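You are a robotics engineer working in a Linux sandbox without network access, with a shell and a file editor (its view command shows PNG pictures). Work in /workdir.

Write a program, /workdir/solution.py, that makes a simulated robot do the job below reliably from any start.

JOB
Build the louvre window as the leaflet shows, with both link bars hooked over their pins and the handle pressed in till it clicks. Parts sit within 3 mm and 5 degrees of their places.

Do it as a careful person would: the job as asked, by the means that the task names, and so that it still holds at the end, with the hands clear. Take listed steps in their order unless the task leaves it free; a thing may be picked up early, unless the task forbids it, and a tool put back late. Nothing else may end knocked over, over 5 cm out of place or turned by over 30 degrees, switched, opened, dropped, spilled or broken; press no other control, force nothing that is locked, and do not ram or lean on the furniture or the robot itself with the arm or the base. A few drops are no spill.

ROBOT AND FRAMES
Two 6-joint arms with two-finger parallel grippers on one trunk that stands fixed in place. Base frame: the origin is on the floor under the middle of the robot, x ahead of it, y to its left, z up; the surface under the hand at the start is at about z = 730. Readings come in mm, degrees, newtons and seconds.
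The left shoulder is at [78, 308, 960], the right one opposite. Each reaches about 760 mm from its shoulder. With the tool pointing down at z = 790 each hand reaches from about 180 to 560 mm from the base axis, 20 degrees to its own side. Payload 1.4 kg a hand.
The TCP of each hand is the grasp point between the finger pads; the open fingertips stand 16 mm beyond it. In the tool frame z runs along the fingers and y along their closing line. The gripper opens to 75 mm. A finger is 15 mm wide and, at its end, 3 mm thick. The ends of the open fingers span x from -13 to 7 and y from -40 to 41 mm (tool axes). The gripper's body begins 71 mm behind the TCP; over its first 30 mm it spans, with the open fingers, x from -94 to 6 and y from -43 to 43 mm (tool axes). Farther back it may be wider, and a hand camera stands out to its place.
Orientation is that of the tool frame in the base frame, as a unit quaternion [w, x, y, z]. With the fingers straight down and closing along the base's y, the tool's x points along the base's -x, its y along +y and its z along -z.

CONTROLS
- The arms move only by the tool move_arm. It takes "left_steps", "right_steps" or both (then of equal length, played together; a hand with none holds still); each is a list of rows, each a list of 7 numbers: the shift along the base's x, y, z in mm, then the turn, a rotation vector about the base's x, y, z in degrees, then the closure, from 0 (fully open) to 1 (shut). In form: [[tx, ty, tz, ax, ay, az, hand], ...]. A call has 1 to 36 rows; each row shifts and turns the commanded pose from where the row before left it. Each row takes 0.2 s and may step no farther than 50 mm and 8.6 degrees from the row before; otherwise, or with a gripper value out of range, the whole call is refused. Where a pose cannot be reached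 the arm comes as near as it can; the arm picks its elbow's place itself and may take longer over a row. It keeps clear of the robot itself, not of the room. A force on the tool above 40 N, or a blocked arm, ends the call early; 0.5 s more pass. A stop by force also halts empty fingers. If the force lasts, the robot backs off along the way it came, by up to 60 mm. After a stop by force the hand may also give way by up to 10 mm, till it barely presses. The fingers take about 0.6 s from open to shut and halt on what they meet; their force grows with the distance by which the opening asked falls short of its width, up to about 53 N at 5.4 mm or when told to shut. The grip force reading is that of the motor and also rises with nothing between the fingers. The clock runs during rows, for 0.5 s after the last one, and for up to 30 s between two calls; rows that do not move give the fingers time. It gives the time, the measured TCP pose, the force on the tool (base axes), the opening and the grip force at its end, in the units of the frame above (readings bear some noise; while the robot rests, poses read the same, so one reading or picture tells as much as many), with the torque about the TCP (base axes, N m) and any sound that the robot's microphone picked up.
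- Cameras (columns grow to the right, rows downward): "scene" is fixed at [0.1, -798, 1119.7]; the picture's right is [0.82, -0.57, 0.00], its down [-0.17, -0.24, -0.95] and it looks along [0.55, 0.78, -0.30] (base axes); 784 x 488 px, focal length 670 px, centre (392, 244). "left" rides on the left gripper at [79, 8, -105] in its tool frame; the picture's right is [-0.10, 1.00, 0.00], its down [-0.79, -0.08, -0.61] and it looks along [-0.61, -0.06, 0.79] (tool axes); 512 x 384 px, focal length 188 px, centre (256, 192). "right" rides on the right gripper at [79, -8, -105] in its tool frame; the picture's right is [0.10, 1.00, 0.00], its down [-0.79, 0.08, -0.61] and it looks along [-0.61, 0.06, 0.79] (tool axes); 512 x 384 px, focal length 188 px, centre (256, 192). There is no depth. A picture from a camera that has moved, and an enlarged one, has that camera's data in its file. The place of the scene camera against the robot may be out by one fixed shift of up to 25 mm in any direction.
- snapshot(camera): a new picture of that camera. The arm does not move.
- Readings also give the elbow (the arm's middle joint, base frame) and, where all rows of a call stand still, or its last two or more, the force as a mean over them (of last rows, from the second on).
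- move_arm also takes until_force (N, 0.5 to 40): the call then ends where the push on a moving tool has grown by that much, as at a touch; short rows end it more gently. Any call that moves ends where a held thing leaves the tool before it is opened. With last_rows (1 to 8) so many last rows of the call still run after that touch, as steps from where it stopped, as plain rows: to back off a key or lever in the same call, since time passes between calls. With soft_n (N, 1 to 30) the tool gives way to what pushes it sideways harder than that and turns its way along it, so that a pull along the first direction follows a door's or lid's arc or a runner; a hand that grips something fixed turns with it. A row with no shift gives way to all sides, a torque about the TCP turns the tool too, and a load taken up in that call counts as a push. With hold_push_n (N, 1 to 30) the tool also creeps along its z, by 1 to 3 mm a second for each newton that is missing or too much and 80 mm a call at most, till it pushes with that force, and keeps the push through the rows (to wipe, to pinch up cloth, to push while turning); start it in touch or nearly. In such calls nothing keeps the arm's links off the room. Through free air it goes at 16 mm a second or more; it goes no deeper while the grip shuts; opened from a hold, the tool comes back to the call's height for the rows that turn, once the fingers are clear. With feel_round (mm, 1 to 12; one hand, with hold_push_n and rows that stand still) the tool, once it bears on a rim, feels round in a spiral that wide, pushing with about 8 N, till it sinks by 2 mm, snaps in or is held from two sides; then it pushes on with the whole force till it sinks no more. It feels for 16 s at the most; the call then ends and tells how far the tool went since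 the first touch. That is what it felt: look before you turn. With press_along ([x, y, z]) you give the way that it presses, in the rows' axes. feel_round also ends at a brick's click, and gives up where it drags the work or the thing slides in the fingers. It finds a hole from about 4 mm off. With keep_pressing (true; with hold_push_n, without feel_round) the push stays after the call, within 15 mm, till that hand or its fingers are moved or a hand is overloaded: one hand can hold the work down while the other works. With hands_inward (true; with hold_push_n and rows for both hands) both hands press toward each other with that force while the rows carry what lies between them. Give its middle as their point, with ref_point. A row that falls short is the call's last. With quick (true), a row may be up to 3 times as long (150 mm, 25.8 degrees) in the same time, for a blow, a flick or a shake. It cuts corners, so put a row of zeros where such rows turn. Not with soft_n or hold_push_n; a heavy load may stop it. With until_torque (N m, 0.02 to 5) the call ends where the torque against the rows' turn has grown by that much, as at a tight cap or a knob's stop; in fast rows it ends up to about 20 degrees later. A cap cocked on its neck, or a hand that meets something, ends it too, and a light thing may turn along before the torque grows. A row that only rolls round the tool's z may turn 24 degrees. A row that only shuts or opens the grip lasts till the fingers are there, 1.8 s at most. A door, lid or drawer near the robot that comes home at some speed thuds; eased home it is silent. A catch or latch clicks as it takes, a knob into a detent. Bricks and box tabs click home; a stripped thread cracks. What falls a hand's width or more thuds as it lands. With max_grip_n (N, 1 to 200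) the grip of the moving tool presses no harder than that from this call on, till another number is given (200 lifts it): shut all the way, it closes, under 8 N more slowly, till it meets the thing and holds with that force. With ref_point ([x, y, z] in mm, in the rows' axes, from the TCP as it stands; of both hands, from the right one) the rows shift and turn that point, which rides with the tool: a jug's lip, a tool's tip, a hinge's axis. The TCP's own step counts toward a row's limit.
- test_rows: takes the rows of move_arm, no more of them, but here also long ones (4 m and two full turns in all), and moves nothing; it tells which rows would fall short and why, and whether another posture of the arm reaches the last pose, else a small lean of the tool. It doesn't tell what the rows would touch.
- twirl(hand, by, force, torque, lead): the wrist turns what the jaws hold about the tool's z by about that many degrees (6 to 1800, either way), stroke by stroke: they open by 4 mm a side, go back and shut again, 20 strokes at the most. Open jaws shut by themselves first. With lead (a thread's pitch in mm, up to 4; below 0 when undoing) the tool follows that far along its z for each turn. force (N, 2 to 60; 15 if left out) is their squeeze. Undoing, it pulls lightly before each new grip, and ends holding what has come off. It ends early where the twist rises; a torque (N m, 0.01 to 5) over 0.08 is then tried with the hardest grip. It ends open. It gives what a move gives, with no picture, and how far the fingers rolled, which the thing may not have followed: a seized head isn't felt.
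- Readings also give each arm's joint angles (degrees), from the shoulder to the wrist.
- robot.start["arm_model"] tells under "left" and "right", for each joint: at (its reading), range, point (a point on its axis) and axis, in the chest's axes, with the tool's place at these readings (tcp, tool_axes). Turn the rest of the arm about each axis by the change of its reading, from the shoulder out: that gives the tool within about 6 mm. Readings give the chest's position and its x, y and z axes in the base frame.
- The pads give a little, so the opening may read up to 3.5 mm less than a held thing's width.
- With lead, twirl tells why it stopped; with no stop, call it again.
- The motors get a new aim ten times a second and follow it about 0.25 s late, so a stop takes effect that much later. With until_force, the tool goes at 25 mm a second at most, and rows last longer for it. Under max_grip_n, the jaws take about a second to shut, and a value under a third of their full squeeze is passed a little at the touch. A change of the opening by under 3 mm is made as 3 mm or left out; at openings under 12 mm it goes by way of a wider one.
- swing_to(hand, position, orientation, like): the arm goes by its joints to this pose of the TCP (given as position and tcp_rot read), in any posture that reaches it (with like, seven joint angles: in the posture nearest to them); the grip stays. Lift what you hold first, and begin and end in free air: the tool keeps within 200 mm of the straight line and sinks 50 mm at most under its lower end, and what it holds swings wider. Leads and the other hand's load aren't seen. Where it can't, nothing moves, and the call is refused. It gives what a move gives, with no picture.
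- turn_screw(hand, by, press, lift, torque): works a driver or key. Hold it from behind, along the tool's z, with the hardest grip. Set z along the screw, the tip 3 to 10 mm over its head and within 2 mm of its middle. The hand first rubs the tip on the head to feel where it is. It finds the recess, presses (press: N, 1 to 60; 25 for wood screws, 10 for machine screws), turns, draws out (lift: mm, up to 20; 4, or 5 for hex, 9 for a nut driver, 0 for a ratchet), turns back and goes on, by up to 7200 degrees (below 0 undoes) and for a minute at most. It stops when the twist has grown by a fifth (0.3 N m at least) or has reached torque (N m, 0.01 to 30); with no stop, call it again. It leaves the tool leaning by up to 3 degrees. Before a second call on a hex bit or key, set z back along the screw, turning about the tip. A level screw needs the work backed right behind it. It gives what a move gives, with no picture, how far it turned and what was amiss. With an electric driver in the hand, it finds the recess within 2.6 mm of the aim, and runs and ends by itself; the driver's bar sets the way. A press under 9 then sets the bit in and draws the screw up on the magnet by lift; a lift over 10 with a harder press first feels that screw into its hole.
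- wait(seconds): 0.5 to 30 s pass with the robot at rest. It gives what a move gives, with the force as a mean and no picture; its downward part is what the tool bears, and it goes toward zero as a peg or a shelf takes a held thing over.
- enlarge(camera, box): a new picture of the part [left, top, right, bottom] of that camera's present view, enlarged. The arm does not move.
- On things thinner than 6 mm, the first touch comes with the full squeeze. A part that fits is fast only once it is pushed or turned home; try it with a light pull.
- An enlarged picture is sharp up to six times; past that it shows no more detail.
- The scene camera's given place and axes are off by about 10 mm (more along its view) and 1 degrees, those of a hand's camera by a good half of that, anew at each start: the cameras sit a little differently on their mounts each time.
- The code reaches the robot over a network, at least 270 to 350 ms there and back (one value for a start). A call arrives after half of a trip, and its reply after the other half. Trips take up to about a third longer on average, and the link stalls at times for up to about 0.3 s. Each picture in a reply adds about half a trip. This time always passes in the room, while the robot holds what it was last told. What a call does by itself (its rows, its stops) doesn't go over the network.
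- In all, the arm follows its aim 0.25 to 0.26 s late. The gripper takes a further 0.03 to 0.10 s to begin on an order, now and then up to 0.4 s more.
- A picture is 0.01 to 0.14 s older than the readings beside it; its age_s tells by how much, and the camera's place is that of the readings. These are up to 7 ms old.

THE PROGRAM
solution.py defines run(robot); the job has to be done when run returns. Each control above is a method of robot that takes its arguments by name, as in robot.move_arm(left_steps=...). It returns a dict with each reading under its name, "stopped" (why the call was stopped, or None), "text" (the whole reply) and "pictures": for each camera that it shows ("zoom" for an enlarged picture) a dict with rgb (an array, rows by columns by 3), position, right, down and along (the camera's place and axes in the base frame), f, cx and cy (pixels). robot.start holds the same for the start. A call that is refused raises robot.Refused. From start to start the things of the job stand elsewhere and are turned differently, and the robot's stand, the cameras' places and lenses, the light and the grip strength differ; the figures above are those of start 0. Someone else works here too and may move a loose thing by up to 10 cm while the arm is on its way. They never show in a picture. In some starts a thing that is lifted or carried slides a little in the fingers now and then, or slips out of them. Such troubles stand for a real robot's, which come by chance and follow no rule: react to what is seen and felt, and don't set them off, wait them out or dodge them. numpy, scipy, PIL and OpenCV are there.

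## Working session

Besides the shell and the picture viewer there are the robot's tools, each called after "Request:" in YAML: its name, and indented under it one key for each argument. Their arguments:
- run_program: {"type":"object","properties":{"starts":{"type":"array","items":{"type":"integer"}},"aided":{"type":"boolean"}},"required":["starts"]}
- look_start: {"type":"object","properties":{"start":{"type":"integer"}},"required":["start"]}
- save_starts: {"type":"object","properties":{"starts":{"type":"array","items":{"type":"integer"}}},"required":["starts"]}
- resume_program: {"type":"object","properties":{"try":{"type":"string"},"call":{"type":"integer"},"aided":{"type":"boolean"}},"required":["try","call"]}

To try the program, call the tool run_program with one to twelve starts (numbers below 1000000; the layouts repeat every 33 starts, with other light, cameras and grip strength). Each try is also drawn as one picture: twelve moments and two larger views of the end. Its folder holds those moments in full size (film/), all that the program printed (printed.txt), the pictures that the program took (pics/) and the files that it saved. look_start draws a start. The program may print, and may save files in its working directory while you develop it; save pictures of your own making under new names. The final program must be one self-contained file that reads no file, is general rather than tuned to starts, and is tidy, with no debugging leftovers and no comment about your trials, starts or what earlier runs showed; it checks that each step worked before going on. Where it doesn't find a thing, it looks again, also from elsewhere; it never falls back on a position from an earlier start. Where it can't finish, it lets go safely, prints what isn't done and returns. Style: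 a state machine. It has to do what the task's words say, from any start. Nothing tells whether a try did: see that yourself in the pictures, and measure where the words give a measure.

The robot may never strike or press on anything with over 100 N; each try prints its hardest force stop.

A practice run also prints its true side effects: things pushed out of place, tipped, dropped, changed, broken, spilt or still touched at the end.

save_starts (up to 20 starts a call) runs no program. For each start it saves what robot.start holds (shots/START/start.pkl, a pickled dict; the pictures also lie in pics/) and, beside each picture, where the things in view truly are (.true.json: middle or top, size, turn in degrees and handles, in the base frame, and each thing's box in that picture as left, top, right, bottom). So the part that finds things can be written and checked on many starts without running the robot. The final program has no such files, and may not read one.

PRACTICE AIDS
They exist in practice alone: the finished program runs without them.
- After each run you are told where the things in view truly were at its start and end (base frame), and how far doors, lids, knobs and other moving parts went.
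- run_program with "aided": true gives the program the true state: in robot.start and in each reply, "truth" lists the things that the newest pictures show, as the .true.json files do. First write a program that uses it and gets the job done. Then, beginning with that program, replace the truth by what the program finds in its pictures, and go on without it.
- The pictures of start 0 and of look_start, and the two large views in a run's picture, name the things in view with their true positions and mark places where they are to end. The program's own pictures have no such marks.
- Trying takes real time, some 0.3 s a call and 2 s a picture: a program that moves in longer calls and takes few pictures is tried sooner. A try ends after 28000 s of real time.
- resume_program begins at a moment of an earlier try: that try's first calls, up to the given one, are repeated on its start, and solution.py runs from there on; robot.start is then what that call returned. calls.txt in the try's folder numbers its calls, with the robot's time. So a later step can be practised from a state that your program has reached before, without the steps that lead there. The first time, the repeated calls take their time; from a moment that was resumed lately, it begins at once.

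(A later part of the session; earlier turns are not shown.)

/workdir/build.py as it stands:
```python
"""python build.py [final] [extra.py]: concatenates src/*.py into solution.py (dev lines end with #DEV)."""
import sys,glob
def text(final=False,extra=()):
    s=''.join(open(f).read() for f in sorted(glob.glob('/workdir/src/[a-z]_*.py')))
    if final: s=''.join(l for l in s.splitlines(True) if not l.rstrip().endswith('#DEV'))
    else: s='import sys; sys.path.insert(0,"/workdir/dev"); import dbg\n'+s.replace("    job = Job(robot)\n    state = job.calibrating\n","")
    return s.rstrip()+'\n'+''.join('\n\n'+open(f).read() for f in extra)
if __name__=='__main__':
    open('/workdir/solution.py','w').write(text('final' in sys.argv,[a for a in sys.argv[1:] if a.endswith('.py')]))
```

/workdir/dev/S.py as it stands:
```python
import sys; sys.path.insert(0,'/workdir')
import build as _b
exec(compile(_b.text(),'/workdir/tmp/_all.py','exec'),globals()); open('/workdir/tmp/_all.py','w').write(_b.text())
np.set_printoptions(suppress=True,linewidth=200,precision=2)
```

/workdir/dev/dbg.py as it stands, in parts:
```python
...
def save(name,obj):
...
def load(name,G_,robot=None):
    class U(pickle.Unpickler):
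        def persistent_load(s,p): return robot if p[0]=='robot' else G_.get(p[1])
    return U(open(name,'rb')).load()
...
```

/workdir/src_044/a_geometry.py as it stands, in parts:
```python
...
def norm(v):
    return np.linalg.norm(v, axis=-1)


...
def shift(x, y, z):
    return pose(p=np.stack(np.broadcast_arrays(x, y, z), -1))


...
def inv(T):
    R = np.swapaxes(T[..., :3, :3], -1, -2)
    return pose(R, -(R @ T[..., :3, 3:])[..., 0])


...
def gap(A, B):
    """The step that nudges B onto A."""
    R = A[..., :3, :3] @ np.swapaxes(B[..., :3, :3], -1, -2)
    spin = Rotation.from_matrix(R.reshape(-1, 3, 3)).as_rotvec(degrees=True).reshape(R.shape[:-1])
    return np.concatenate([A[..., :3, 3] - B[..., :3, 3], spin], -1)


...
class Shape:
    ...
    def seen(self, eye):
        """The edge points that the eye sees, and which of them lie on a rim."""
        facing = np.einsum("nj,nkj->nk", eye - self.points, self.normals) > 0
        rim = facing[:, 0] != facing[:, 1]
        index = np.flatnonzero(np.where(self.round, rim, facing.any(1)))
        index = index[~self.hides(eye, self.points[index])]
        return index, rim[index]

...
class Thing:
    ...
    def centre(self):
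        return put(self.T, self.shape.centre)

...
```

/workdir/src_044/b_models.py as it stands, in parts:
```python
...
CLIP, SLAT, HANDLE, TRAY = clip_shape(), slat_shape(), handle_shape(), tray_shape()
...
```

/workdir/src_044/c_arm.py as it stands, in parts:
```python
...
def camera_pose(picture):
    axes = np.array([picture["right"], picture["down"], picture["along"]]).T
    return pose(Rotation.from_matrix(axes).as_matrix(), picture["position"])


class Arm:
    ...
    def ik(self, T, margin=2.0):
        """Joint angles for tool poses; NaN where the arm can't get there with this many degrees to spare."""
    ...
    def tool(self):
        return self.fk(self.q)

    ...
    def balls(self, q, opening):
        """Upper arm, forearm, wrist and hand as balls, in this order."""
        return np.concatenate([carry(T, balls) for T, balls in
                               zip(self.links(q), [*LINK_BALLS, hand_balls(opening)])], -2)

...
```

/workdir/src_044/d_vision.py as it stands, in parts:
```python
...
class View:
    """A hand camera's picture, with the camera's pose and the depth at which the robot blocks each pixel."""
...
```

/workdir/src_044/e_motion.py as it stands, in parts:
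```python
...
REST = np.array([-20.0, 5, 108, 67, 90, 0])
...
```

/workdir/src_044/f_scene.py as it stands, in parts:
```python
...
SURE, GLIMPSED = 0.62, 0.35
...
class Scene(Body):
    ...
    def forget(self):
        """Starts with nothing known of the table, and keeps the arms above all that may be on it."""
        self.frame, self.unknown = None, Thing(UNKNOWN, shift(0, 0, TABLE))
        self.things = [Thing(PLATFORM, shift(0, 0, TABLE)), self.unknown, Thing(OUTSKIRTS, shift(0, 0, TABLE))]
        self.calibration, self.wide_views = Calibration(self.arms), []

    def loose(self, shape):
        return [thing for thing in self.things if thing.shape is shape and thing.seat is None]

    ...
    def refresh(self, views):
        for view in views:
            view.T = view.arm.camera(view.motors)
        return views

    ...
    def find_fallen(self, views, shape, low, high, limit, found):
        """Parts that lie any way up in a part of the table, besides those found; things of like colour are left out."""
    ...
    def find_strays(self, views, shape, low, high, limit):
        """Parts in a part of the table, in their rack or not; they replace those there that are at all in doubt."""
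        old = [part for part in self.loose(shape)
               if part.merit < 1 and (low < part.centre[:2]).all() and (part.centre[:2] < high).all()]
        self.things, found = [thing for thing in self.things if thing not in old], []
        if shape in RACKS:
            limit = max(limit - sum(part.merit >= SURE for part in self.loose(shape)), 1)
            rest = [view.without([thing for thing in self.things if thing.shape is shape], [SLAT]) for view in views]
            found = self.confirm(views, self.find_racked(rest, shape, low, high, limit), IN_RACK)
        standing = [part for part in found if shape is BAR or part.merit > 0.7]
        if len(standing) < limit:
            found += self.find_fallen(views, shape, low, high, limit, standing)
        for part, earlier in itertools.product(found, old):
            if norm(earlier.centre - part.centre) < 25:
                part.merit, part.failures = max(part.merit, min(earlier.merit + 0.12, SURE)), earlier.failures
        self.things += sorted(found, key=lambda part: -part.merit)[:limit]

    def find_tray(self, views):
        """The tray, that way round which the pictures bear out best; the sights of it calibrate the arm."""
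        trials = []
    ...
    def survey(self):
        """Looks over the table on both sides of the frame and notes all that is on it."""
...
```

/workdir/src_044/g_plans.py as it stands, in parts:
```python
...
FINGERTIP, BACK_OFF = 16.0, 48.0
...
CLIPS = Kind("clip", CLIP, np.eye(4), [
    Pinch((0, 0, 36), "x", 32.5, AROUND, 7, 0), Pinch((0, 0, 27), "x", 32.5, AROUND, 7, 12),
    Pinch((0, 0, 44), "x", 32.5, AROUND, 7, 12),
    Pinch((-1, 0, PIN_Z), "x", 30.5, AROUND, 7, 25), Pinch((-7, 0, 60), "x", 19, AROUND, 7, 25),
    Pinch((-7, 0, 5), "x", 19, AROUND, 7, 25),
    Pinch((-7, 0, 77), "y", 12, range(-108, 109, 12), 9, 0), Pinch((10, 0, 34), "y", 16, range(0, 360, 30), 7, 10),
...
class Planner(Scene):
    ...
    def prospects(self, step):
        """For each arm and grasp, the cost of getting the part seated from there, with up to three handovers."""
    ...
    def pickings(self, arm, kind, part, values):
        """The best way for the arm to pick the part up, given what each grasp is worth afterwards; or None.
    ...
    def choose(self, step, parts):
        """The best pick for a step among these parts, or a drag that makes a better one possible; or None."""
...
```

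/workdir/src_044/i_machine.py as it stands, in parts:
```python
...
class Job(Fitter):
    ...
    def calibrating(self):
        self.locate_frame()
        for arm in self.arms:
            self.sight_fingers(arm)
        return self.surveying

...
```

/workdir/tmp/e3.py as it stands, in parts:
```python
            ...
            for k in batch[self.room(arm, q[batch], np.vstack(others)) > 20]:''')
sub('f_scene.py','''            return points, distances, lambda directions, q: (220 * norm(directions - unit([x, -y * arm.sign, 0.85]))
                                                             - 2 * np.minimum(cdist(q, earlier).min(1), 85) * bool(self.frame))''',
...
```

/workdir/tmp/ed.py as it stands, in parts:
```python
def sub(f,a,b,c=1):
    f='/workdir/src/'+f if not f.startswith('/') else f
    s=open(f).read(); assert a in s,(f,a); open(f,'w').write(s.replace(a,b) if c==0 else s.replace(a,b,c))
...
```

```bash
cd /workdir; cp final_044.py solution.py; sed -n 1,110p src/c_arm.py; grep -n "def look" -A32 src/e_motion.py; grep -n "def call" -A22 src/e_motion.py; grep -n "picks\|stray" runs/045_start1109/out.txt | cut -c1-420
```

```text
# ---------------------------------------------------------------- the arms

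UPPER_ARM, FOREARM, WRIST, ELBOW_BEND = 264.0, 252.24, 73.9, 13.76
WRIST_TO_TCP = np.array([44.0, 0.0, 166.3])
JOINT_LOW = np.array([-144, -84, 6, -84, 6, -114.0])
JOINT_HIGH = np.array([169, 114, 171, 84, 174, 114.0])
STIFFNESS = np.array([80, 80, 80, 10, 10, 10.0])
FULL_OPENING, SHUT = 75.0, 1.5
PLATFORM_CORNER = np.array([169.0, 425.0, 861.0])
FINGER_Z = (-50, -42, -32, -26, -13, -6, 16)
FINGER_BACK = (-100, -80, -55, -48, -33, -27, -7)
FINGER_THICKNESS = (24, 20, 15, 12, 8.5, 7, 3)
LINK_BALLS = (beads((0, 0, 60), (0, 0, UPPER_ARM), 42),
              beads((0, 0, 0), (0, 0, FOREARM - 40), 46),
              np.vstack([beads((0, 0, 0), (0, 0, WRIST), 38), beads((-25, 0, WRIST), (-70, 0, WRIST), 37)]))
PALM_BALLS = np.vstack([beads((-44, 0, -100), (-44, 0, -170), 32), beads((0, 0, -125), (70, 0, -125), 8)]
                       + [beads((-84, y, -68), (-10, y, -68), 20) for y in (-24, 0, 24)]
                       + [(88, y, -122, 19) for y in (-8, 8)])


def finger_balls():
    """Balls that fill the finger on the tool's +y side, with its pad at y = 0."""
    rows, z = [], 14.3
    while z > FINGER_Z[0]:
        r = np.interp(z, FINGER_Z, FINGER_THICKNESS) / 2
        rows.append(beads((6.5 - r, r, z), (np.interp(z, FINGER_Z, FINGER_BACK) + 1.3 * r, r, z), r + 0.3, 2 * r))
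        z -= 1.9 * r
    rib = beads((3, 0, -8), (3, 0, -64), 4.5, 8)
    rib[:, 1] = np.interp(rib[:, 2], FINGER_Z, FINGER_THICKNESS) - 3
    return np.vstack([*rows, rib, beads((-4, 12, -58), (-88, 12, -58), 13, 21)])


def fingertips(opening):
    """The ends of both fingers, in the tool's axes."""
    tip = np.vstack([block((-4.5, 5.5), (0, 2.5), [15.1]), block((-17, 6.5), (0, 4.8), [0])]) + [0, opening / 2, 0]
    shape = Shape([tip, tip * [1, -1, 1]], 1)
    shape.weight[shape.points[:, 2] < 1] = 0
    return shape


FINGER_BALLS = finger_balls()


def hand_balls(opening):
    """The gripper and its camera as balls in the tool's axes, for one opening or several."""
    finger = FINGER_BALLS + np.multiply.outer(opening, [[0, 0.5, 0, 0]])
    palm = np.broadcast_to(PALM_BALLS, np.shape(opening) + PALM_BALLS.shape)
    return np.concatenate([finger, finger * [1, -1, 1, 1], palm], -2)


def camera_pose(picture):
    axes = np.array([picture["right"], picture["down"], picture["along"]]).T
    return pose(Rotation.from_matrix(axes).as_matrix(), picture["position"])


class Arm:
    """One arm: its kinematics, the errors of its readings, and what it holds.

    Plans are made in true joint angles; the motors' readings differ from those by an offset and a sag.
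    The errors are: six joint offsets, the sag of two wrist joints, five for the base and six for the camera.
    """

    def __init__(self, side, start):
        self.side, self.sign = side, 1 if side == "right" else -1
        self.drawn_base = shift(60, -300 * self.sign, start["chest position"][2])
        self.errors = np.zeros(19)
        self.held, self.closure, self.trail = None, 0.0, collections.deque(maxlen=16)
        self.read(start)
        self.aim, self.lead = self.motors.copy(), np.zeros(6)
        self.lens = start["pictures"][side]
        self.drawn_mount = inv(self.fk(self.motors, self.drawn_base)) @ camera_pose(self.lens)

    def base(self, errors=None):
        return nudge(self.drawn_base, (self.errors if errors is None else errors)[..., 8:13] @ np.eye(5, 6))

    def links(self, q, base=None):
        """Poses of the upper arm, forearm, wrist and tool."""
        q = np.moveaxis(q, -1, 0)
        base = self.base() if base is None else base
        upper = base @ turn("z", self.sign * q[0]) @ shift(20, 0, 0) @ turn("y", q[1])
        fore = upper @ shift(0, 0, UPPER_ARM) @ turn("y", q[2] - ELBOW_BEND)
        wrist = fore @ shift(0, 0, FOREARM) @ turn("y", q[3] + ELBOW_BEND)
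        roll = turn("x", self.sign * (q[4] - 90)) @ turn("z", self.sign * q[5])
        return upper, fore, wrist, wrist @ shift(0, 0, WRIST) @ roll @ shift(*WRIST_TO_TCP)

    def fk(self, q, base=None):
        return self.links(q, base)[3]

    def ik(self, T, margin=2.0):
        """Joint angles for tool poses; NaN where the arm can't get there with this many degrees to spare."""
        T = inv(self.base()) @ T
        wrist = put(T, -WRIST_TO_TCP)
        azimuth = np.degrees(np.arctan2(wrist[..., 1], wrist[..., 0]))
        M = turn("z", -azimuth) @ T
        pitch = np.arctan2(M[..., 0, 2], M[..., 2, 2]) % (2 * np.pi)
        out = norm(wrist[..., :2]) - 20 - WRIST * np.sin(pitch)
        up = wrist[..., 2] - WRIST * np.cos(pitch)
        cosine = (out ** 2 + up ** 2 - UPPER_ARM ** 2 - FOREARM ** 2) / (2 * UPPER_ARM * FOREARM)
        bend = np.arccos(np.clip(cosine, -1, 1))
        lift = np.arctan2(out, up) - np.arctan2(FOREARM * np.sin(bend), UPPER_ARM + FOREARM * np.cos(bend))
        q = np.degrees(np.stack([self.sign * np.radians(azimuth), lift, bend, pitch - lift - bend,
                                 self.sign * np.arcsin(np.clip(-M[..., 1, 2], -1, 1)),
                                 self.sign * np.arctan2(M[..., 1, 0], M[..., 1, 1])], -1))
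        q += [0, 0, ELBOW_BEND, -ELBOW_BEND, 90, 0]
        return np.where((self.room(q) > margin)[..., None], q, np.nan)

    def room(self, q):
        """Degrees left to the nearest joint limit, or to a nearly straight elbow."""
        motors = q - self.errors[:6]
        limits = np.minimum(motors - JOINT_LOW, JOINT_HIGH - motors).min(-1)
346:    def look(self, arm, points=None, margin=12.0):
347-        """A picture from a hand's camera: its whole view, or the part that holds the points, with a margin (mm)."""
348-        if points is None:
349-            picture = self.call("snapshot", camera=arm.side)["pictures"][arm.side]
350-        else:
351-            whole = arm.lens
352-            size, local = np.array(whole["rgb"].shape[1::-1]), put(inv(arm.camera(arm.motors)), points)
353-            depth = np.maximum(local[:, 2:], 30)
354-            pixels, rim = local[:, :2] / depth * whole["f"] + [whole["cx"], whole["cy"]], margin * whole["f"] / depth
355-            low, high = np.clip([(pixels - rim).min(0), (pixels + rim).max(0)], 0, size)
356-            span = size * np.clip(((high - low) / size).max(), 1 / 6, 1)
357-            corner = np.clip((low + high - span) / 2, 0, size - span)
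358-            box = [int(edge) for edge in np.r_[corner, corner + span].round()]
359-            picture = self.call("enlarge", camera=arm.side, box=box)["pictures"]["zoom"]
360-        view = View(picture, arm, np.vstack([self.balls(each, load=False) for each in self.arms]))
361-        dbg.seen(view)  #DEV
362-        return view
363-
364-    def vantage(self, arm, points, distances, cost, others, skip=()):
365-        """Joint angles from which the arm's camera has a free sight of the points, or None.
366-
367-        cost(directions, q) rates the directions from the points to the camera; a degree of travel counts 1.
368-        The others are the other arm's balls in each of its postures; in the first it must not block the sight.
369-        Places with a straight way to the arm's rest go first.
370-        """
371-        count, target = 16000, points.mean(0)
372-        rise = np.arcsin(self.random.uniform(0.45, 1, count))
373-        azimuth, roll = self.random.uniform(-np.pi, np.pi, (2, count))
374-        directions = np.c_[np.cos(rise) * np.cos(azimuth), np.cos(rise) * np.sin(azimuth), np.sin(rise)]
375-        eyes = target + directions * self.random.uniform(*distances, (count, 1))
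376-        rays = np.c_[self.random.uniform(-0.55, 0.55, count), self.random.uniform(-0.55, -0.25, count), np.ones(count)]
377-        sights = heading(-directions, np.c_[np.cos(roll), np.sin(roll), 0 * roll], eyes)
378-        cameras = sights @ inv(heading(rays, [1, 0, 0]))
189:    def call(self, method, **arguments):
190-        reply = getattr(self.robot, method)(**arguments)
191-        if "left_position" in reply:
192-            for arm in self.arms:
193-                arm.read(reply)
194-        dbg.called(method, reply)  #DEV
195-        self.clicks += bool(re.search("snap|click", str(reply.get("heard"))))
196-        return reply
197-
198-    def send(self, aims, rest=0):
199-        """Plays the arms' motor aims, a row for each, led by the held part's weight; tells whether all rows ran."""
200-        rows, passed = {}, {}
201-        for arm, series in aims.items():
202-            leads, rows[arm], passed[arm] = arm.bearing(series), [], [arm.aim]
203-            tools = arm.fk(np.vstack([arm.aim + arm.lead, series + leads]), arm.drawn_base)
204-            for step, aim in zip(gap(tools[1:], tools[:-1]), series):
205-                parts = int(max(norm(step[:3]) / 49.5, norm(step[3:]) / 8.5)) + 1
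206-                rows[arm] += [[*map(float, step / parts), arm.closure]] * parts
207-                passed[arm] += list(np.linspace(passed[arm][-1], aim, parts + 1)[1:])
208-            arm.aim, arm.lead = series[-1], leads[-1]
209-        count = max(map(len, rows.values())) + rest
210-        for arm in rows:
211-            rows[arm] += [[0.0] * 6 + [arm.closure]] * (count - len(rows[arm]))
62:[ 178] stray [ 373.5 -298.3  737.5] 1.01 0.76 2049 [ 0.1  1.  -0. ]
63:[ 178] stray [ 681.4 -137.8  737. ] 0.94 0.74 1285 [ 0.1  1.  -0. ]
64:[ 178] stray [ 290.9 -102.4  736.8] 0.94 0.79 1395 [ 0.1  1.  -0. ]
65:[ 178] stray [ 393.9 -110.6  744.7] 0.87 0.66 1387 [0.2 1.  0. ]
66:[ 178] stray [ 304.7 -209.2  736.9] 1.05 0.71 1393 [ 0.  1. -0.]
67:[ 178] stray [ 256.  -131.   736.6] 1.00 0.75 1333 [ 0.2  1.  -0. ]
68:[ 178] stray [192.7 -14.4 745.2] 0.53 0.34 292 [ 1.   0.1 -0.1]
69:[ 178] FIT 1 strays
71:[ 194] picks [('left', array([ 291., -102.,  737.]), 456, 0), ('left', array([ 256., -131.,  737.]), 312, 0), ('left', array([ 305., -209.,  737.]), 306, 0), ('left', array([ 394., -111.,  745.]), 304, 15), ('right', array([ 291., -102.,  737.]), 166, 0), ('right', array([ 373., -298.,  737.]), 134, 0), ('right', array([ 256., -131.,  737.]), 197, 0), ('right', array([ 305., -209.,  737.]), 124, 0), ('right', arra
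```

```bash
cd /workdir; sed -n 110,135p src/c_arm.py; grep -n "class View" -A30 src/d_vision.py | head -50; grep "picks" runs/045_start1109/out.txt | cut -c300-700; grep "picks" runs/045_start86/out.txt | cut -c300-700; sed -n 211,345p src/e_motion.py
```

```text
        limits = np.minimum(motors - JOINT_LOW, JOINT_HIGH - motors).min(-1)
        return np.minimum(limits, (motors[..., 2] - ELBOW_BEND - 14) / 2)

    def gravity(self, q):
        """Rough torques (N m) of the arm's weight on its joints."""
        a, b, c = (np.radians(q[..., 1:k].sum(-1) - bend) for k, bend in ((2, 0), (3, ELBOW_BEND), (4, 0)))
        side = np.radians(q[..., 4] - 90)
        wrist = np.sin(c) * (0.96 + 0.48 * np.cos(side))
        elbow = wrist + 5.1 * np.sin(b)
        return np.stack([0 * a, elbow + 8.2 * np.sin(a), elbow, wrist, -0.48 * np.sin(side) * np.cos(c), 0 * a], -1)

    def deflection(self, q, errors=None):
        """True joint angles less the motors' readings."""
        errors = self.errors if errors is None else errors
        return errors[..., :6] + errors[..., 6:8] @ np.eye(6)[3:5] * self.gravity(q)

    def friction(self, q):
        """Degrees by which each joint trails its command."""
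        return [0.12, 0.25, 0.2, 0.28, 0.33, 0.2] + np.abs(self.gravity(q)) * [0, 0.06, 0.035, 0, 0, 0]

    def yielding(self, q, force, point):
        """Degrees by which the commands have to lead the joints for a force (N) at a point that rides with the tool."""
        tool = self.fk(q)[..., None, :, :]
        moved = self.fk(q[..., None, :] + 0.01 * np.eye(6)) @ inv(tool) @ pose(p=point)[..., None, :, :]
        levers = np.degrees(moved[..., :3, 3] - point[..., None, :]) / 10
        return np.degrees(levers @ force / STIFFNESS)
12:class View:
13-    """A hand camera's picture, with the camera's pose and the depth at which the robot blocks each pixel."""
14-
15-    def __init__(self, picture, arm, balls):
16-        self.arm, self.motors, self.rgb = arm, arm.motors, picture["rgb"]
17-        self.f, self.c = picture["f"], np.array([picture["cx"], picture["cy"]]) - 0.5
18-        self.T, self.masks = arm.camera(self.motors), {}
19-        self.blocked = np.full(self.rgb.shape[:2], 9999, np.uint16)
20-        centres, radii = put(inv(self.T), balls[:, :3]), balls[:, 3] * 1.05 + 1
21-        ahead = (centres[:, 2] > 5) & (norm(centres) > 1.3 * radii)
22-        centres, radii = centres[ahead], radii[ahead]
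23-        widths = radii / np.sqrt(1 - (radii / norm(centres)) ** 2)
24-        rims = put(heading(centres, [1, 0, 0]), rod("z", (0, 0), [(0, 1)], 12)) * widths[:, None, None]
25-        rims += centres[:, None]
26-        corners = np.clip(rims[..., :2] / np.maximum(rims[..., 2:], 2) * self.f + self.c, -9000, 9000)
27-        depths = norm(centres) - radii
28-        for k in np.argsort(-depths):
29-            cv2.fillConvexPoly(self.blocked, corners[k].round().astype(np.int32), int(depths[k]))
30-
31-    @property
32-    def eye(self):
33-        return self.T[:3, 3]
34-
35-    @property
36-    def image(self):
37-        return self.rgb.astype(np.float32)
38-
39-    def pixels(self, points):
40-        local = (points - self.eye) @ self.T[:3, :3]
41-        return local[..., :2] / np.maximum(local[..., 2:], 1) * self.f + self.c
42-
, 0), ('right', array([ 256., -131.,  737.]), 197, 0), ('right', array([ 305., -209.,  737.]), 124, 0), ('right', array([ 394., -111.,  745.]), 226, 15)]
, 0), ('right', array([ 304., -209.,  738.]), 134, 0), ('right', array([ 255., -131.,  738.]), 179, 0), ('right', array([ 394., -110.,  744.]), 247, 77)]
            rows[arm] += [[0.0] * 6 + [arm.closure]] * (count - len(rows[arm]))
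        for k in range(0, count, 36):
            reply = self.call("move_arm", **{arm.side + "_steps": rows[arm][k:k + 36] for arm in rows})
            short = re.search(r"out of reach.*?row (\d+)", reply["text"])
            if reply["stopped"] or short:
                dbg.log("CUT", reply["stopped"], [l for l in reply["text"].splitlines() if "out of reach" in l])  #DEV
                for arm in rows:
                    last = [arm.motors] if reply["stopped"] else passed[arm][:k + int(short[1]) + 1][-2:]
                    arm.aim = np.clip(arm.motors, np.min(last, 0), np.max(last, 0))
                    arm.lead = arm.bearing(arm.aim) * (not reply["stopped"])
                return False
        return True

    def follow(self, plans, rest=0, trust=0.35):
        """Moves the arms through rows of true joint angles; each aim leads its joint by that joint's friction.

        In free air, a joint that slid to its end tells where its aim really is; trust is the share taken over.
        """
        aims, ends = {}, {}
        for arm, rows in plans.items():
            motors, aim, slid, aims[arm] = arm.motors, arm.aim, np.zeros(6), []
            for q in rows:
                step = q - arm.deflection(q) - motors
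                onward = step * slid > 0
                moves = onward | (np.abs(step) > LEAST_STEP)
                slid = np.where(moves, slid * onward + step, slid)
                motors = motors + step * moves
                aim = np.where(moves, motors + arm.friction(q) * np.sign(step), aim)
                aims[arm].append(aim)
            ends[arm] = motors, np.abs(slid) > 0.25
        done = self.send({arm: np.array(series) for arm, series in aims.items()}, rest)
        dbg.moved(self, plans, done)  #DEV
        if any(arm.held and arm.opening < SHUT for arm in self.arms):
            raise Setback("the part has slipped out")
        if not done:
            raise Stopped("an arm was stopped on its way")
        for arm, (motors, telling) in ends.items():
            arm.aim = arm.aim + trust * np.clip(arm.motors - motors, -1.5, 1.5) * telling

    def ways(self, goals):
        """Rows that take the arms to their goals, in an order in which they can go one after the other; or None."""
        for order in itertools.permutations(goals):
            plans, at = {}, {}
            for arm in order:
                other, opening = self.other(arm), arm.opening if arm.held else FULL_OPENING * (1 - arm.closure)
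                path = self.route(arm, goals[arm], self.balls(other, at.get(other)), opening)
                if path is None:
                    break
                plans[arm], at[arm] = self.pace(arm, path, ROW_MM), goals[arm]
            else:
                return plans
        return None

    def travel(self, goals):
        """Takes one or both arms to joint goals through free air; where they bar each other, by way of their rests."""
        for _ in range(5):
            out = [{arm: REST} for arm in self.arms if np.abs(arm.q - REST).max() > 4]
            plans = next(filter(None, map(self.ways, [goals, *out])), None)
            if plans is None:
                break
            for some in [plans] if self.keep_apart(plans) else [{arm: plans[arm]} for arm in plans]:
                self.follow(some)
                for arm, rows in some.items():
                    self.take_stock(arm, rows[-1])
            if all(np.abs(arm.q - q).max() < 4 for arm, q in goals.items()):
                return
        raise Setback("there is no free way for the arms")

    def take_stock(self, arm, q):
        """An arm that ends far from its goal in free air has met something, or else its aim was misjudged."""
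        miss = arm.q - q
        excess = miss - np.clip(miss, -1.5, 1.5)
        if excess.any() and norm(arm.force) > 13:
            self.ease_off(arm)
            raise Stopped(f"the {arm.side} arm has met something")
        arm.aim = arm.aim + excess

    def ease_off(self, arm, rows=3):
        self.send({arm: np.linspace(arm.aim, arm.motors, rows + 1)[1:]})

    def keep_apart(self, plans):
        if len(plans) < 2:
            return True
        count = max(map(len, plans.values()))
        one, two = (self.balls(arm, rows[np.minimum(np.arange(count), len(rows) - 1)]) for arm, rows in plans.items())
        return min(between(a, b) for a, b in zip(one, two)) > 30

    def line(self, arm, *poses):
        """Joint angles along straight lines through tool poses."""
        lines = []
        for start, goal in zip(poses, poses[1:]):
            step = gap(goal, start)
            count = int(max(norm(step[:3]) / 6, norm(step[3:]) / 3)) + 2
            lines.append(arm.ik(nudge(start, np.linspace(0, 1, count)[:, None] * step), margin=-1.5))
        if np.isnan(np.vstack(lines)).any():
            raise Setback(f"the {arm.side} hand can't go straight to where it should")
        return np.vstack(lines)

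    def glide(self, arm, *goals, speed=15.0, trust=0.35):
        """Moves the tool along straight lines through the poses."""
        self.follow({arm: self.pace(arm, self.line(arm, arm.tool, *goals), speed)}, trust=trust)

    def settle(self, arm, goal, way, within, points=np.zeros((1, 3))):
        """Comes to a pose in free air along a way, with all joints sliding to the last.

        It tries again while points that ride with the tool miss their places.
        """
        q, before = self.line(arm, goal, shift(*(-8 * way)) @ goal)[[0, -1]]
        run_up = np.copysign(np.maximum(np.abs(before - q), 0.5), before - q + 0.05)
        far = False
        for _ in range(4):
            rows = self.pace(arm, self.line(arm, arm.tool, arm.fk(q + run_up)), 15)
            self.follow({arm: np.vstack([rows, q + np.outer([0.65, 0.35, 0.12, 0], run_up)])}, trust=0.65)
            miss = put(arm.tool, points) - put(goal, points)
            if norm(miss - 0.65 * np.outer(miss @ way, way)).max() < within:
                return
            if far and norm(miss).max() > 6:
                raise Setback(f"something is in the {arm.side} hand's way")
            far = norm(miss).max() > 6

    def bear_down(self, arm, goal, force, point):
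        """Moves to a pose while pushing down with a force at a point, and eases off again."""
        q = self.pace(arm, self.line(arm, arm.tool, goal), 10)
        leads = arm.yielding(q, -force * UP, put(arm.fk(q) @ inv(arm.tool), point))
        rising = np.linspace(arm.q, q[0] + leads[0], 3 + int(force / 5))[1:]
        with contextlib.suppress(Stopped):
            self.follow({arm: np.vstack([rising, q + leads])}, rest=1, trust=0)
        self.ease_off(arm, 2 + int(force / 10))

    def set_fingers(self, arm, opening):
        arm.closure = float(np.clip(1 - opening / FULL_OPENING, 0, 1))
        self.send({each: each.aim[None] for each in self.arms if each is arm or each.held})

    # -- looking
```

```bash
cd /workdir; cat > dev/picplay.py <<'E'
"""replays a FINAL run's survey from its pictures alone (joint angles from the camera poses)."""
import glob,os,json,pickle,numpy as np,replay
class Rb:
    Refused=KeyError
def job(SS,run,devrun):
    SS.dbg.G=vars(SS); J,_,_=SS.dbg.load(f'/workdir/runs/{devrun}/st/000_calibrating.pkl',vars(SS),Rb()); J.forget(); SS.dbg.VIEWS.clear()
    P=[p for p in sorted(glob.glob(f'/workdir/runs/{run}/pics/*.png'),key=lambda p:int(os.path.basename(p).split('_')[0])) if '/000_' not in p]
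    def motors(arm,p):
        e=arm.errors; arm.errors=np.zeros(19)
        q=arm.ik(SS.camera_pose(json.load(open(p[:-4]+'.json')))@SS.inv(arm.drawn_mount),margin=-30); arm.errors=e
        return q
    def whose(p):
        d=json.load(open(p[:-4]+'.json'))
        return 'left' if '_left' in p else 'right' if '_right' in p else None
    def visit(wishes):
        for arm in J.arms:
            if arm not in wishes: arm.motors=SS.REST.copy()
            else:
                p=[p for p in P[:5] if whose(p)==arm.side]
                if p: arm.motors=motors(arm,p[0])
    def look(arm,points=None,margin=12):
        p=P.pop(0); arm.motors=motors(arm,p)
        v=SS.View(replay.pic(p),arm,np.vstack([J.balls(e,load=False) for e in J.arms])); SS.dbg.seen(v); v.path=p; return v
    J.visit=visit; J.look=look; J.P=P
    return J
E
cat > tmp/pp.py <<'E'
import sys,time; sys.path.insert(0,'dev'); sys.path.insert(0,'tmp')
from S import *
import S as SS, picplay
J=picplay.job(SS,'044_start1109','045_start1109'); log=dbg.log
J.random=np.random.default_rng(int(sys.argv[1]))
dbg.log=lambda *a: log(*a) if a[0] in('tray','stray','picks','fingers') else None
J.calibrating(); J.survey(); print(J.P[0])
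for p in J.loose(CLIP): print(p.centre.round(1),p.merit,p.T[:3,0].round(2),p.T[:3,2].round(2))
V=dbg.VIEWS
for v in V: v.masks={}
dbg.save('tmp/sv_1109_%s.pkl'%sys.argv[1],(J.things,J.frame,None,J.arms,V,J.calibration))
pl=J.choose(J.step,J.loose(CLIP)); print(pl.cost,pl.part.centre,pl.opening,pl.grasp)
E
grep -n "default_rng" src/*; grep -n "def q" -B2 -A5 src/c_arm.py; (timeout 300 python tmp/pp.py 0 > tmp/p0.txt 2>&1 &) ; timeout 300 python tmp/pp.py 1 > tmp/p1.txt 2>&1; sleep 3; cat tmp/p0.txt tmp/p1.txt
```

```text
src/e_motion.py:98:        self.random = np.random.default_rng(0)
148-
149-    @property
150:    def q(self):
151-        return self.motors + self.deflection(self.motors)
152-
153-    @property
154-    def tool(self):
155-        return self.fk(self.q)
[  20] fingers left (np.float64(0.9241741908306962), np.float64(77.95388332382544)) [-0.24 -0.25 -0.4  -0.43 -0.97  0.07]
[  20] fingers right (np.float64(0.891440500959363), np.float64(74.39163021466834)) [-1.24 -0.99 -0.6   0.07 -0.35 -0.09]
[  58] tray [0.79, 0.61]
[ 108] stray [ 372.59 -298.37  737.89] 0.99 0.76 2307 [0.14 0.99 0.  ]
[ 108] stray [ 255.96 -130.63  736.78] 0.98 0.79 1689 [0.13 0.99 0.01]
[ 108] stray [ 304.25 -208.91  737.8 ] 0.97 0.74 1536 [0.11 0.99 0.01]
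[ 108] stray [ 395.   -110.5   743.87] 0.94 0.68 1896 [ 0.02  1.   -0.03]
[ 108] stray [ 680.29 -139.48  737.61] 0.86 0.72 1441 [0.14 0.99 0.02]
[ 108] stray [ 290.69 -102.32  737.04] 0.93 0.76 1581 [0.14 0.99 0.01]
[ 108] stray [191.58 -50.92 745.72] 0.68 0.44 487 [ 0.97  0.22 -0.05]
/workdir/runs/044_start1109/pics/047_zoom.png
[ 256.  -130.6  736.8] 0.7856536458296084 [0.99 0.05 0.13] [ 0.05 -1.    0.01]
[ 290.7 -102.3  737. ] 0.7628966685822693 [0.99 0.09 0.14] [ 0.09 -1.    0.01]
[ 372.6 -298.4  737.9] 0.7564253388438801 [ 0.05 -0.99  0.14] [-1.   -0.05  0.  ]
[ 304.2 -208.9  737.8] 0.744089126391836 [ 0.99 -0.05  0.11] [-0.05 -1.    0.01]
[ 680.3 -139.5  737.6] 0.7217364658388317 [-0.91 -0.38  0.14] [-0.39  0.92  0.02]
[ 395.  -110.5  743.9] 0.6834396901264937 [-0.02  1.    0.02] [ 1.    0.02 -0.03]
[ 133] picks [('left', array([ 256., -131.,  737.]), 312, 0), ('left', array([ 291., -102.,  737.]), 456, 0), ('left', array([ 304., -209.,  738.]), 307, 0), ('left', array([ 395., -110.,  744.]), 288, 6), ('right', array([ 256., -131.,  737.]), 197, 0), ('right', array([ 291., -102.,  737.]), 184, 0), ('right', array([ 373., -298.,  738.]), 134, 0), ('right', array([ 304., -209.,  738.]), 134, 0), ('right', array([ 395., -110.,  744.]), 183, 6)]
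134.17793914266284 [ 304.25 -208.91  737.8 ] 56.5 [[-0.   -0.99 -0.14  1.25]
 [ 0.    0.14 -0.99  8.91]
 [ 1.   -0.    0.   36.  ]
 [ 0.    0.    0.    1.  ]]
[  20] fingers left (np.float64(0.9095130814878155), np.float64(76.36565122562567)) [-2.23  1.11 -1.69 -0.06 -0.05  0.41]
[  20] fingers right (np.float64(0.8961990111120507), np.float64(74.91903416464781)) [-0.66 -1.43 -0.13 -0.09 -0.65 -0.14]
[  60] tray [0.79, 0.61]
[ 113] stray [ 372.6  -298.27  737.89] 0.99 0.76 2306 [ 0.14  0.99 -0.  ]
[ 113] stray [ 303.95 -208.79  737.83] 0.96 0.73 1487 [ 0.05  1.   -0.  ]
[ 113] stray [ 395.54 -109.91  743.33] 0.94 0.73 1965 [ 0.11  0.99 -0.01]
[ 113] stray [ 679.99 -139.55  738.17] 0.86 0.70 1393 [0.14 0.99 0.04]
[ 113] stray [ 256.04 -130.6   736.95] 0.96 0.79 1694 [0.13 0.99 0.01]
[ 113] stray [ 290.75 -102.3   737.  ] 0.95 0.76 1587 [0.12 0.99 0.  ]
[ 113] stray [191.58 -50.6  745.91] 0.67 0.42 455 [ 0.97  0.22 -0.08]
/workdir/runs/044_start1109/pics/047_zoom.png
[ 256.  -130.6  736.9] 0.7880089288432053 [0.99 0.05 0.13] [ 0.05 -1.    0.01]
[ 290.7 -102.3  737. ] 0.764719777024787 [0.99 0.09 0.12] [ 0.09 -1.    0.  ]
[ 372.6 -298.3  737.9] 0.7559410119848724 [ 0.05 -0.99  0.14] [-1.   -0.05 -0.  ]
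[ 395.5 -109.9  743.3] 0.7314721595833236 [-0.02  0.99  0.11] [ 1.    0.02 -0.01]
[ 303.9 -208.8  737.8] 0.7298511135370831 [ 1.   -0.05  0.05] [-0.05 -1.   -0.  ]
[ 680.  -139.5  738.2] 0.6974339355278064 [-0.9  -0.4   0.14] [-0.4   0.91  0.04]
[ 137] picks [('left', array([ 256., -131.,  737.]), 312, 0), ('left', array([ 291., -102.,  737.]), 457, 0), ('left', array([ 396., -110.,  743.]), 304, 0), ('left', array([ 304., -209.,  738.]), 297, 0), ('right', array([ 256., -131.,  737.]), 197, 0), ('right', array([ 291., -102.,  737.]), 184, 0), ('right', array([ 373., -298.,  738.]), 134, 0), ('right', array([ 396., -110.,  743.]), 194, 0), ('right', array([ 304., -209.,  738.]), 124, 0)]
124.67917530917757 [ 303.95 -208.79  737.83] 56.5 [[-0. -1. -0.  0.]
 [ 0.  0. -1.  9.]
 [ 1.  0.  0. 36.]
 [ 0.  0.  0.  1.]]
```

```bash
cd /workdir; cat > tmp/pp2.py <<'E'
import sys,time; sys.path.insert(0,'dev'); sys.path.insert(0,'tmp')
from S import *
import S as SS, picplay, replay
J=picplay.job(SS,'044_start1109','045_start1109'); log=dbg.log
J.things,J.frame,_,J.arms,V,J.calibration=dbg.load('tmp/sv_1109_0.pkl',vars(SS))
J.left,J.right=[[a for a in J.arms if a.side==s][0] for s in('left','right')]
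dbg.log=lambda *a: None
arm=J.right
J.P[:]=[p for p in J.P if int(p.split('/')[-1][:3])>=47]
v=J.look(arm); print(v.path,'tool',arm.tool.round(2))
c0,c3=[min(J.loose(CLIP),key=lambda p:norm(p.centre[:2]-c)) for c in((256,-131),(291,-102))]
values=J.prospects(J.step)
for drop in (0,1):
    if drop: J.things.remove(c0)
    for p in J.loose(CLIP):
        pk=J.pickings(arm,CLIPS,p,values[arm])
        if pk: print(drop,p.centre.round(),int(pk.cost),pk.opening,gap(p.T@pk.grasp@shift(0,0,-BACK_OFF),arm.tool).round(1))
E
python tmp/pp2.py; grep -n "def tumbled" -A32 src/d_vision.py;  grep -n "^def search" -A48 src/d_vision.py
```

```text
/workdir/runs/044_start1109/pics/047_zoom.png tool [[  0.09  -1.    -0.01 292.6 ]
 [ -1.    -0.08  -0.   -93.65]
 [  0.     0.01  -1.   795.64]
 [  0.     0.     0.     1.  ]]
0 [ 256. -131.  737.] 197 33.0 [-52.5   2.6   0.6   0.4  -8.1  -2. ]
0 [ 291. -102.  737.] 184 46.5 [-11.1   9.2   1.7   0.3  -8.8   0.2]
0 [ 373. -298.  738.] 134 56.5 [  89.  -204.6   -0.7   -0.4   -0.7  -91.8]
0 [ 304. -209.  738.] 134 56.5 [  14.3 -105.7   -1.    -0.5    1.    -7.9]
0 [ 395. -110.  744.] 183 56.5 [ 62.2 -18.   -8.4  36.3 -32.6 -89.5]
1 [ 291. -102.  737.] 134 56.5 [-2.5  1.  -1.7 -0.4 -0.8  0.1]
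1 [ 373. -298.  738.] 134 56.5 [  89.  -204.6   -0.7   -0.4   -0.7  -91.8]
1 [ 304. -209.  738.] 134 56.5 [  14.3 -105.7   -1.    -0.5    1.    -7.9]
1 [ 395. -110.  744.] 183 56.5 [ 62.2 -18.   -8.4  36.3 -32.6 -89.5]
348:def tumbled(views, shape, low, high, solids, random):
349-    """Poses in which a long, dark thing may lie in a part of the table, judged by colour alone.
350-
351-    Wide dark areas, such as the floor beyond the table's edge, are left out.
352-    """
353-    axes = [*(np.arange(a, b, 7) for a, b in zip(low, high)), TABLE + np.arange(7, 72, 8)]
354-    spots = shift(*grid(*axes))
355-    merit = tint(views, shape.colour, spots, np.zeros((1, 3)))
356-    backdrop = grey_opening(merit.reshape([len(axis) for axis in axes]), (9, 9, 1), mode="nearest").ravel()
357-    merit -= np.maximum(backdrop + 0.2, 0.6)
358-    spots, merit = spots[merit > 0], merit[merit > 0]
359-    for thing in solids:
360-        merit[thing.distance(spots[:, :3, 3]) < 2] = 0
361-    yaw, pitch = grid(np.arange(0, 180, 12), (-55, -32, -14, 0, 14, 32, 55))
362-    slants = np.vstack([turn("z", yaw) @ turn("y", 90 + pitch), [np.eye(4)]])
363-    lines = (spread_out(spots, merit, 1800)[:, None] @ slants).reshape(-1, 4, 4)
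364-    half, middle = np.ptp(shape.spots[:, 2]) / 2, np.median(shape.spots, 0)
365-    lines = lines[lines[:, 2, 3] - half * np.abs(lines[:, 2, 2]) > TABLE]
366-    merit = tint(views, shape.colour, lines, block([0], [0], np.linspace(-half, half, 7)))
367-    lines = random.permutation(spread_out(lines, merit - 0.6, 6000))[:1400]
368-    flip, roll = grid((0, 180), np.arange(0, 360, 45))
369-    return (lines[:, None] @ turn("x", flip) @ turn("z", roll) @ shift(*-middle)).reshape(-1, 4, 4)
370-
371-
372-def strewn(views, shape, low, high, random, count=400000):
373-    """Poses in which a flat thing may lie or lean in a part of the table, judged by colour alone."""
374-    pitch, roll = random.normal(0, [14, 48], (count, 2)).T * (random.random(count) < 0.6)
375-    poses = (shift(*random.uniform(low, high, (count, 2)).T, 0) @ turn("z", random.uniform(0, 360, count))
376-             @ turn("y", pitch) @ turn("x", 90 + roll) @ shift(*-shape.centre))
377-    height = random.uniform(0, 105, count) * (random.random(count) < 0.5)
378-    poses = shift(0, 0, TABLE + height - put(poses, shape.corners)[..., 2].min(1)) @ poses
379-    return poses[np.argsort(-tint(views, shape.colour, poses, shape.spots))[:20000]]
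380-
382:def search(views, shape, seeds, doubt, widths, limit, least, random, prior=lambda poses: 0, by_colour=True):
383-    """Up to so many things of the shape, found from the seeds; what one covers is left out for the next."""
384-    found = []
385-    while len(found) < limit and len(seeds):
386-        rest, poses, centre = [view.without(found) for view in views], seeds, put(seeds, shape.centre).mean(0)
387-        for stage, width in enumerate(widths, 1):
388-            rate = appraiser(rest, shape, centre, width, by_colour)
389-            scores = rate(poses) + prior(poses)
390-            if stage == 1:
391-                seeds = seeds[np.argsort(-scores)[:6 * len(seeds) // 10 + 1]]
392-            poses = distinct(poses, scores, 48 // stage, 2 * width, shape.radius / 2)
393-            poses, scores = hunt(lambda poses: rate(poses) + prior(poses), views, shape, poses, 2.5 * width, doubt,
394-                                 random, 12, 30, 48 // (stage + 1))
395-        new, fill = [], np.c_[shape.spots, np.zeros(len(shape.spots))] if shape.balls is None else shape.balls
396-        for T, score in zip(poses, scores):
397-            if score > max(least, scores[0] - 0.25) and len(found + new) < limit and all(
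398-                    thing.clearance(carry(T, fill)) > (15 if thing in new else -3) for thing in found + new):
399-                new.append(Thing(shape, T))
400-                new[-1].score = score  #DEV
401-        for thing in new:
402-            seeds = seeds[thing.distance(put(seeds, shape.spots[::4])).min(1, initial=9) > min(shape.radius / 8 - 7, 8)]
403-        found += new
404-        if not new:
405-            break
406-    return found
407-
408-
409-def register(view, things, doubt, random, others=()):
410-    """Sets a view's pose by things whose places are known; returns their outlines."""
411-    outlines = [Outline(view, thing, [*things, *others]) for thing in things]
412-    outlines = [outline for outline in outlines if len(outline.index) > 10]
413-    if outlines:
414-        first, worlds = outlines[0].thing, nudge(np.eye(4), random.normal(size=(1500, 6)) * doubt, view.eye)
415-        for size, count in ((2.5, 24), (1.2, 6)):
416-            raters = [(outline.rater(max(size * np.median(outline.scale), 0.9)), outline.thing) for outline in outlines]
417-
418-            def score(poses):
419-                slip = norm(gap(first.T @ inv(poses) @ view.T, view.T) / doubt)
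420-                return sum(rate(poses @ inv(first.T) @ thing.T) for rate, thing in raters) / (1 + 0.012 * slip ** 2)
421-
422-            seeds = (worlds @ first.T)[np.argsort(-score(worlds @ first.T))[:count]]
423-            worlds = hunt(score, [view], first.shape, seeds, 2 * size, 2 * doubt, random, 12, 24, 6)[0] @ inv(first.T)
424-        view.T = inv(worlds[0]) @ view.T
425-    return adjust([view], things, [Belief(view, doubt)], (2, 2, 1.5, 1.5), others)
426-
427-
428-def refit(views, part, doubt, random, axes=np.eye(3), others=()):
429-    """Sets a part's pose, which is known but for the doubt (along the axes); returns its outlines."""
430-    shape, spread = part.shape, np.diag(doubt) @ np.kron(np.eye(2), axes.T)
```

```bash
cd /workdir
cat > tmp/pp3.py <<'E'
import sys,time; sys.path.insert(0,'dev'); sys.path.insert(0,'tmp')
from S import *
import S as SS, picplay, replay
J=picplay.job(SS,'044_start1109','045_start1109'); log=dbg.log
J.things,J.frame,_,J.arms,V,J.calibration=dbg.load('tmp/sv_1109_0.pkl',vars(SS))
J.left,J.right=[[a for a in J.arms if a.side==s][0] for s in('left','right')]
out=[]
dbg.log=lambda *a: out.append((a[1].round().tolist(),a[2])) if a[0]=='stray' else None
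views=[v for v in V if v.arm.side=='right' and 'zoom' in v.path and int(v.path.split('/')[-1][:3])>19]
print([v.path[-12:] for v in views])
for seed in map(int,sys.argv[1:]):
    J.things=[t for t in J.things if t.shape is not CLIP]; J.random=np.random.default_rng(seed); out.clear(); t=time.time()
    J.find_strays(J.refresh(views),CLIP,np.array([180,-580]),np.array([800,20]),6)
    print(seed,'%.0fs'%(time.time()-t),len(J.loose(CLIP))); [print('   ',o) for o in out]
E
(timeout 200 python tmp/pp3.py 2 3 4 > tmp/p0.txt 2>&1 &) ; timeout 200 python tmp/pp3.py 5 6 7 > tmp/p1.txt 2>&1; sleep 3; cat tmp/p0.txt tmp/p1.txt; for r in runs/03[01]_* runs/029_*; do echo $r $(awk '/STATE choosing/{exit} /stray \[/{n=split($0,a,"]"); split(a[3],b," "); printf "%s ", b[2]}' $r/out.txt); done
```

```text
['022_zoom.png', '025_zoom.png', '029_zoom.png', '032_zoom.png', '036_zoom.png', '039_zoom.png', '042_zoom.png', '044_zoom.png']
2 28s 6
    ([373.0, -298.0, 738.0], '0.99 0.76 2310')
    ([304.0, -209.0, 738.0], '0.97 0.73 1488')
    ([395.0, -110.0, 744.0], '0.94 0.68 1910')
    ([678.0, -140.0, 739.0], '0.85 0.68 1365')
    ([256.0, -131.0, 737.0], '0.99 0.78 1685')
    ([291.0, -102.0, 737.0], '0.94 0.76 1584')
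    ([192.0, -51.0, 745.0], '0.67 0.46 511')
3 22s 6
    ([373.0, -298.0, 738.0], '0.99 0.76 2308')
    ([396.0, -110.0, 743.0], '0.94 0.73 1995')
    ([291.0, -102.0, 737.0], '0.90 0.76 1577')
    ([679.0, -140.0, 739.0], '0.86 0.71 1411')
    ([304.0, -209.0, 738.0], '0.96 0.75 1545')
    ([256.0, -131.0, 737.0], '0.95 0.77 1652')
    ([192.0, -52.0, 745.0], '0.67 0.47 606')
4 26s 6
    ([373.0, -298.0, 738.0], '0.99 0.76 2310')
    ([304.0, -209.0, 738.0], '0.96 0.75 1548')
    ([395.0, -110.0, 743.0], '0.94 0.73 1982')
    ([681.0, -139.0, 737.0], '0.85 0.72 1434')
    ([256.0, -131.0, 737.0], '0.97 0.79 1687')
    ([291.0, -102.0, 737.0], '0.94 0.76 1578')
    ([191.0, -52.0, 745.0], '0.64 0.48 640')
['022_zoom.png', '025_zoom.png', '029_zoom.png', '032_zoom.png', '036_zoom.png', '039_zoom.png', '042_zoom.png', '044_zoom.png']
5 29s 6
    ([372.0, -298.0, 738.0], '0.99 0.75 2290')
    ([304.0, -209.0, 738.0], '0.97 0.75 1546')
    ([395.0, -110.0, 744.0], '0.94 0.73 1999')
    ([680.0, -139.0, 737.0], '0.85 0.72 1442')
    ([291.0, -102.0, 737.0], '0.91 0.76 1604')
    ([256.0, -131.0, 737.0], '0.94 0.74 1584')
    ([192.0, -51.0, 746.0], '0.67 0.45 496')
6 22s 6
    ([373.0, -298.0, 738.0], '0.99 0.76 2307')
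    ([256.0, -131.0, 737.0], '0.98 0.79 1692')
    ([304.0, -209.0, 738.0], '0.97 0.75 1539')
    ([395.0, -110.0, 744.0], '0.94 0.69 1914')
    ([680.0, -139.0, 738.0], '0.86 0.70 1404')
    ([291.0, -102.0, 737.0], '0.93 0.74 1532')
    ([192.0, -51.0, 745.0], '0.67 0.46 504')
7 22s 6
    ([373.0, -298.0, 738.0], '0.99 0.76 2310')
    ([256.0, -131.0, 737.0], '0.98 0.79 1693')
    ([304.0, -209.0, 738.0], '0.96 0.74 1498')
    ([395.0, -110.0, 744.0], '0.94 0.72 2034')
    ([680.0, -140.0, 738.0], '0.86 0.72 1443')
    ([291.0, -102.0, 737.0], '0.94 0.77 1588')
    ([192.0, -51.0, 746.0], '0.67 0.40 439')
runs/030_start61 0.61 0.58 0.41 0.62 0.65 0.62
runs/030_start63 0.83 0.80 0.76 0.78 0.79 0.82 0.33
runs/030_start71 0.82 0.77 0.82 0.79 0.58 0.79
runs/030_start77 0.73 0.69 0.61 0.62 0.55 0.35 0.38
runs/031_start109 0.74 0.59 0.65 0.53 0.71 0.56
runs/031_start112 0.70 0.70 0.64 0.74 0.71 0.71
runs/031_start114 0.73 0.71 0.72 0.81 0.42 0.43 0.46
runs/031_start125 0.75 0.86 0.80 0.81 0.71 0.41 0.32
runs/031_start148 0.78 0.79 0.80 0.77 0.64 0.70 0.32
runs/031_start58 0.74 0.78 0.83 0.78 0.72 0.71
runs/031_start93 0.76 0.77 0.71 0.75 0.73 0.70 0.38
runs/031_start98 0.74 0.64 0.66 0.45 0.46 0.43 0.31
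runs/029_start115 0.81 0.76 0.77 0.73 0.76 0.34 0.27
runs/029_start60 0.72 0.71 0.74 0.73 0.70 0.67
runs/029_start65 0.81 0.79 0.73 0.79 0.74 0.77 0.33
runs/029_start92 0.58 0.48 0.39 0.50 0.65
```

```bash
cd /workdir; ls -la tmp/sv_*.pkl | awk '{print $5,$8,$9}'; cat tmp/ed.py; python - <<'E'
import sys; sys.path.insert(0,'tmp')
from ed import *
sub('f_scene.py','''        """Parts in a part of the table, in their rack or not; they replace those there that are at all in doubt."""
''','''        """Parts in a part of the table, in their rack or not; they replace those there that are at all in doubt.

        While a clip is unaccounted for, the views are searched once more, lest a finger come down on it.
        """
''')
sub('f_scene.py','''        self.things += sorted(found, key=lambda part: -part.merit)[:limit]
''','''        self.things += sorted(found, key=lambda part: -part.merit)[:limit]
        if shape is CLIP and sum(part.merit >= SURE for part in self.loose(CLIP)) < limit:
            self.things += [part for part in self.find_fallen(views, CLIP, low, high, 2, []) if part.merit >= SURE]
''')
E
diff -r src src_044; cat tmp/truth.py
```

```text
27785293 18:41 tmp/sv_026_start48.pkl
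27786295 18:35 tmp/sv_026_start49.pkl
27786057 18:36 tmp/sv_026_start53.pkl
27786796 18:37 tmp/sv_026_start56.pkl
27786428 18:35 tmp/sv_027_start59.pkl
27785349 18:40 tmp/sv_027_start82.pkl
27785850 18:34 tmp/sv_027_start86.pkl
27788273 05:45 tmp/sv_1109_0.pkl
27788273 05:45 tmp/sv_1109_1.pkl
def sub(f,a,b,c=1):
    f='/workdir/src/'+f if not f.startswith('/') else f
    s=open(f).read(); assert a in s,(f,a); open(f,'w').write(s.replace(a,b) if c==0 else s.replace(a,b,c))
def cut(f,a,b,new):
    """replaces from the start of a up to the start of b"""
    f='/workdir/src/'+f; s=open(f).read(); i=s.index(a); j=s.index(b,i+1) if b else len(s); open(f,'w').write(s[:i]+new+s[j:])
diff -r src/f_scene.py src_044/f_scene.py
249,252c249
<         """Parts in a part of the table, in their rack or not; they replace those there that are at all in doubt.
< 
<         While a clip is unaccounted for, the views are searched once more, lest a finger come down on it.
<         """
---
>         """Parts in a part of the table, in their rack or not; they replace those there that are at all in doubt."""
267,268d263
<         if shape is CLIP and sum(part.merit >= SURE for part in self.loose(CLIP)) < limit:
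<             self.things += [part for part in self.find_fallen(views, CLIP, low, high, 2, []) if part.merit >= SURE]
import json,glob,numpy as np
def truth(lay):
    T={}
    for f in glob.glob(f'/workdir/shots/{lay}/pics/*.true.json'):
        d=json.load(open(f)); d=d if isinstance(d,list) else d.get('things',d)
        for t in d: T[(t['name'],tuple(np.round(t.get('centre',t.get('top',(0,0,0))))))]=t
    return list(T.values())
if __name__=='__main__':
    import sys
    for t in sorted(truth(int(sys.argv[1])),key=lambda t:t['name']): print(t['name'],t.get('centre'),t.get('size'),t.get('yaw'),t.get('tilt'))
```

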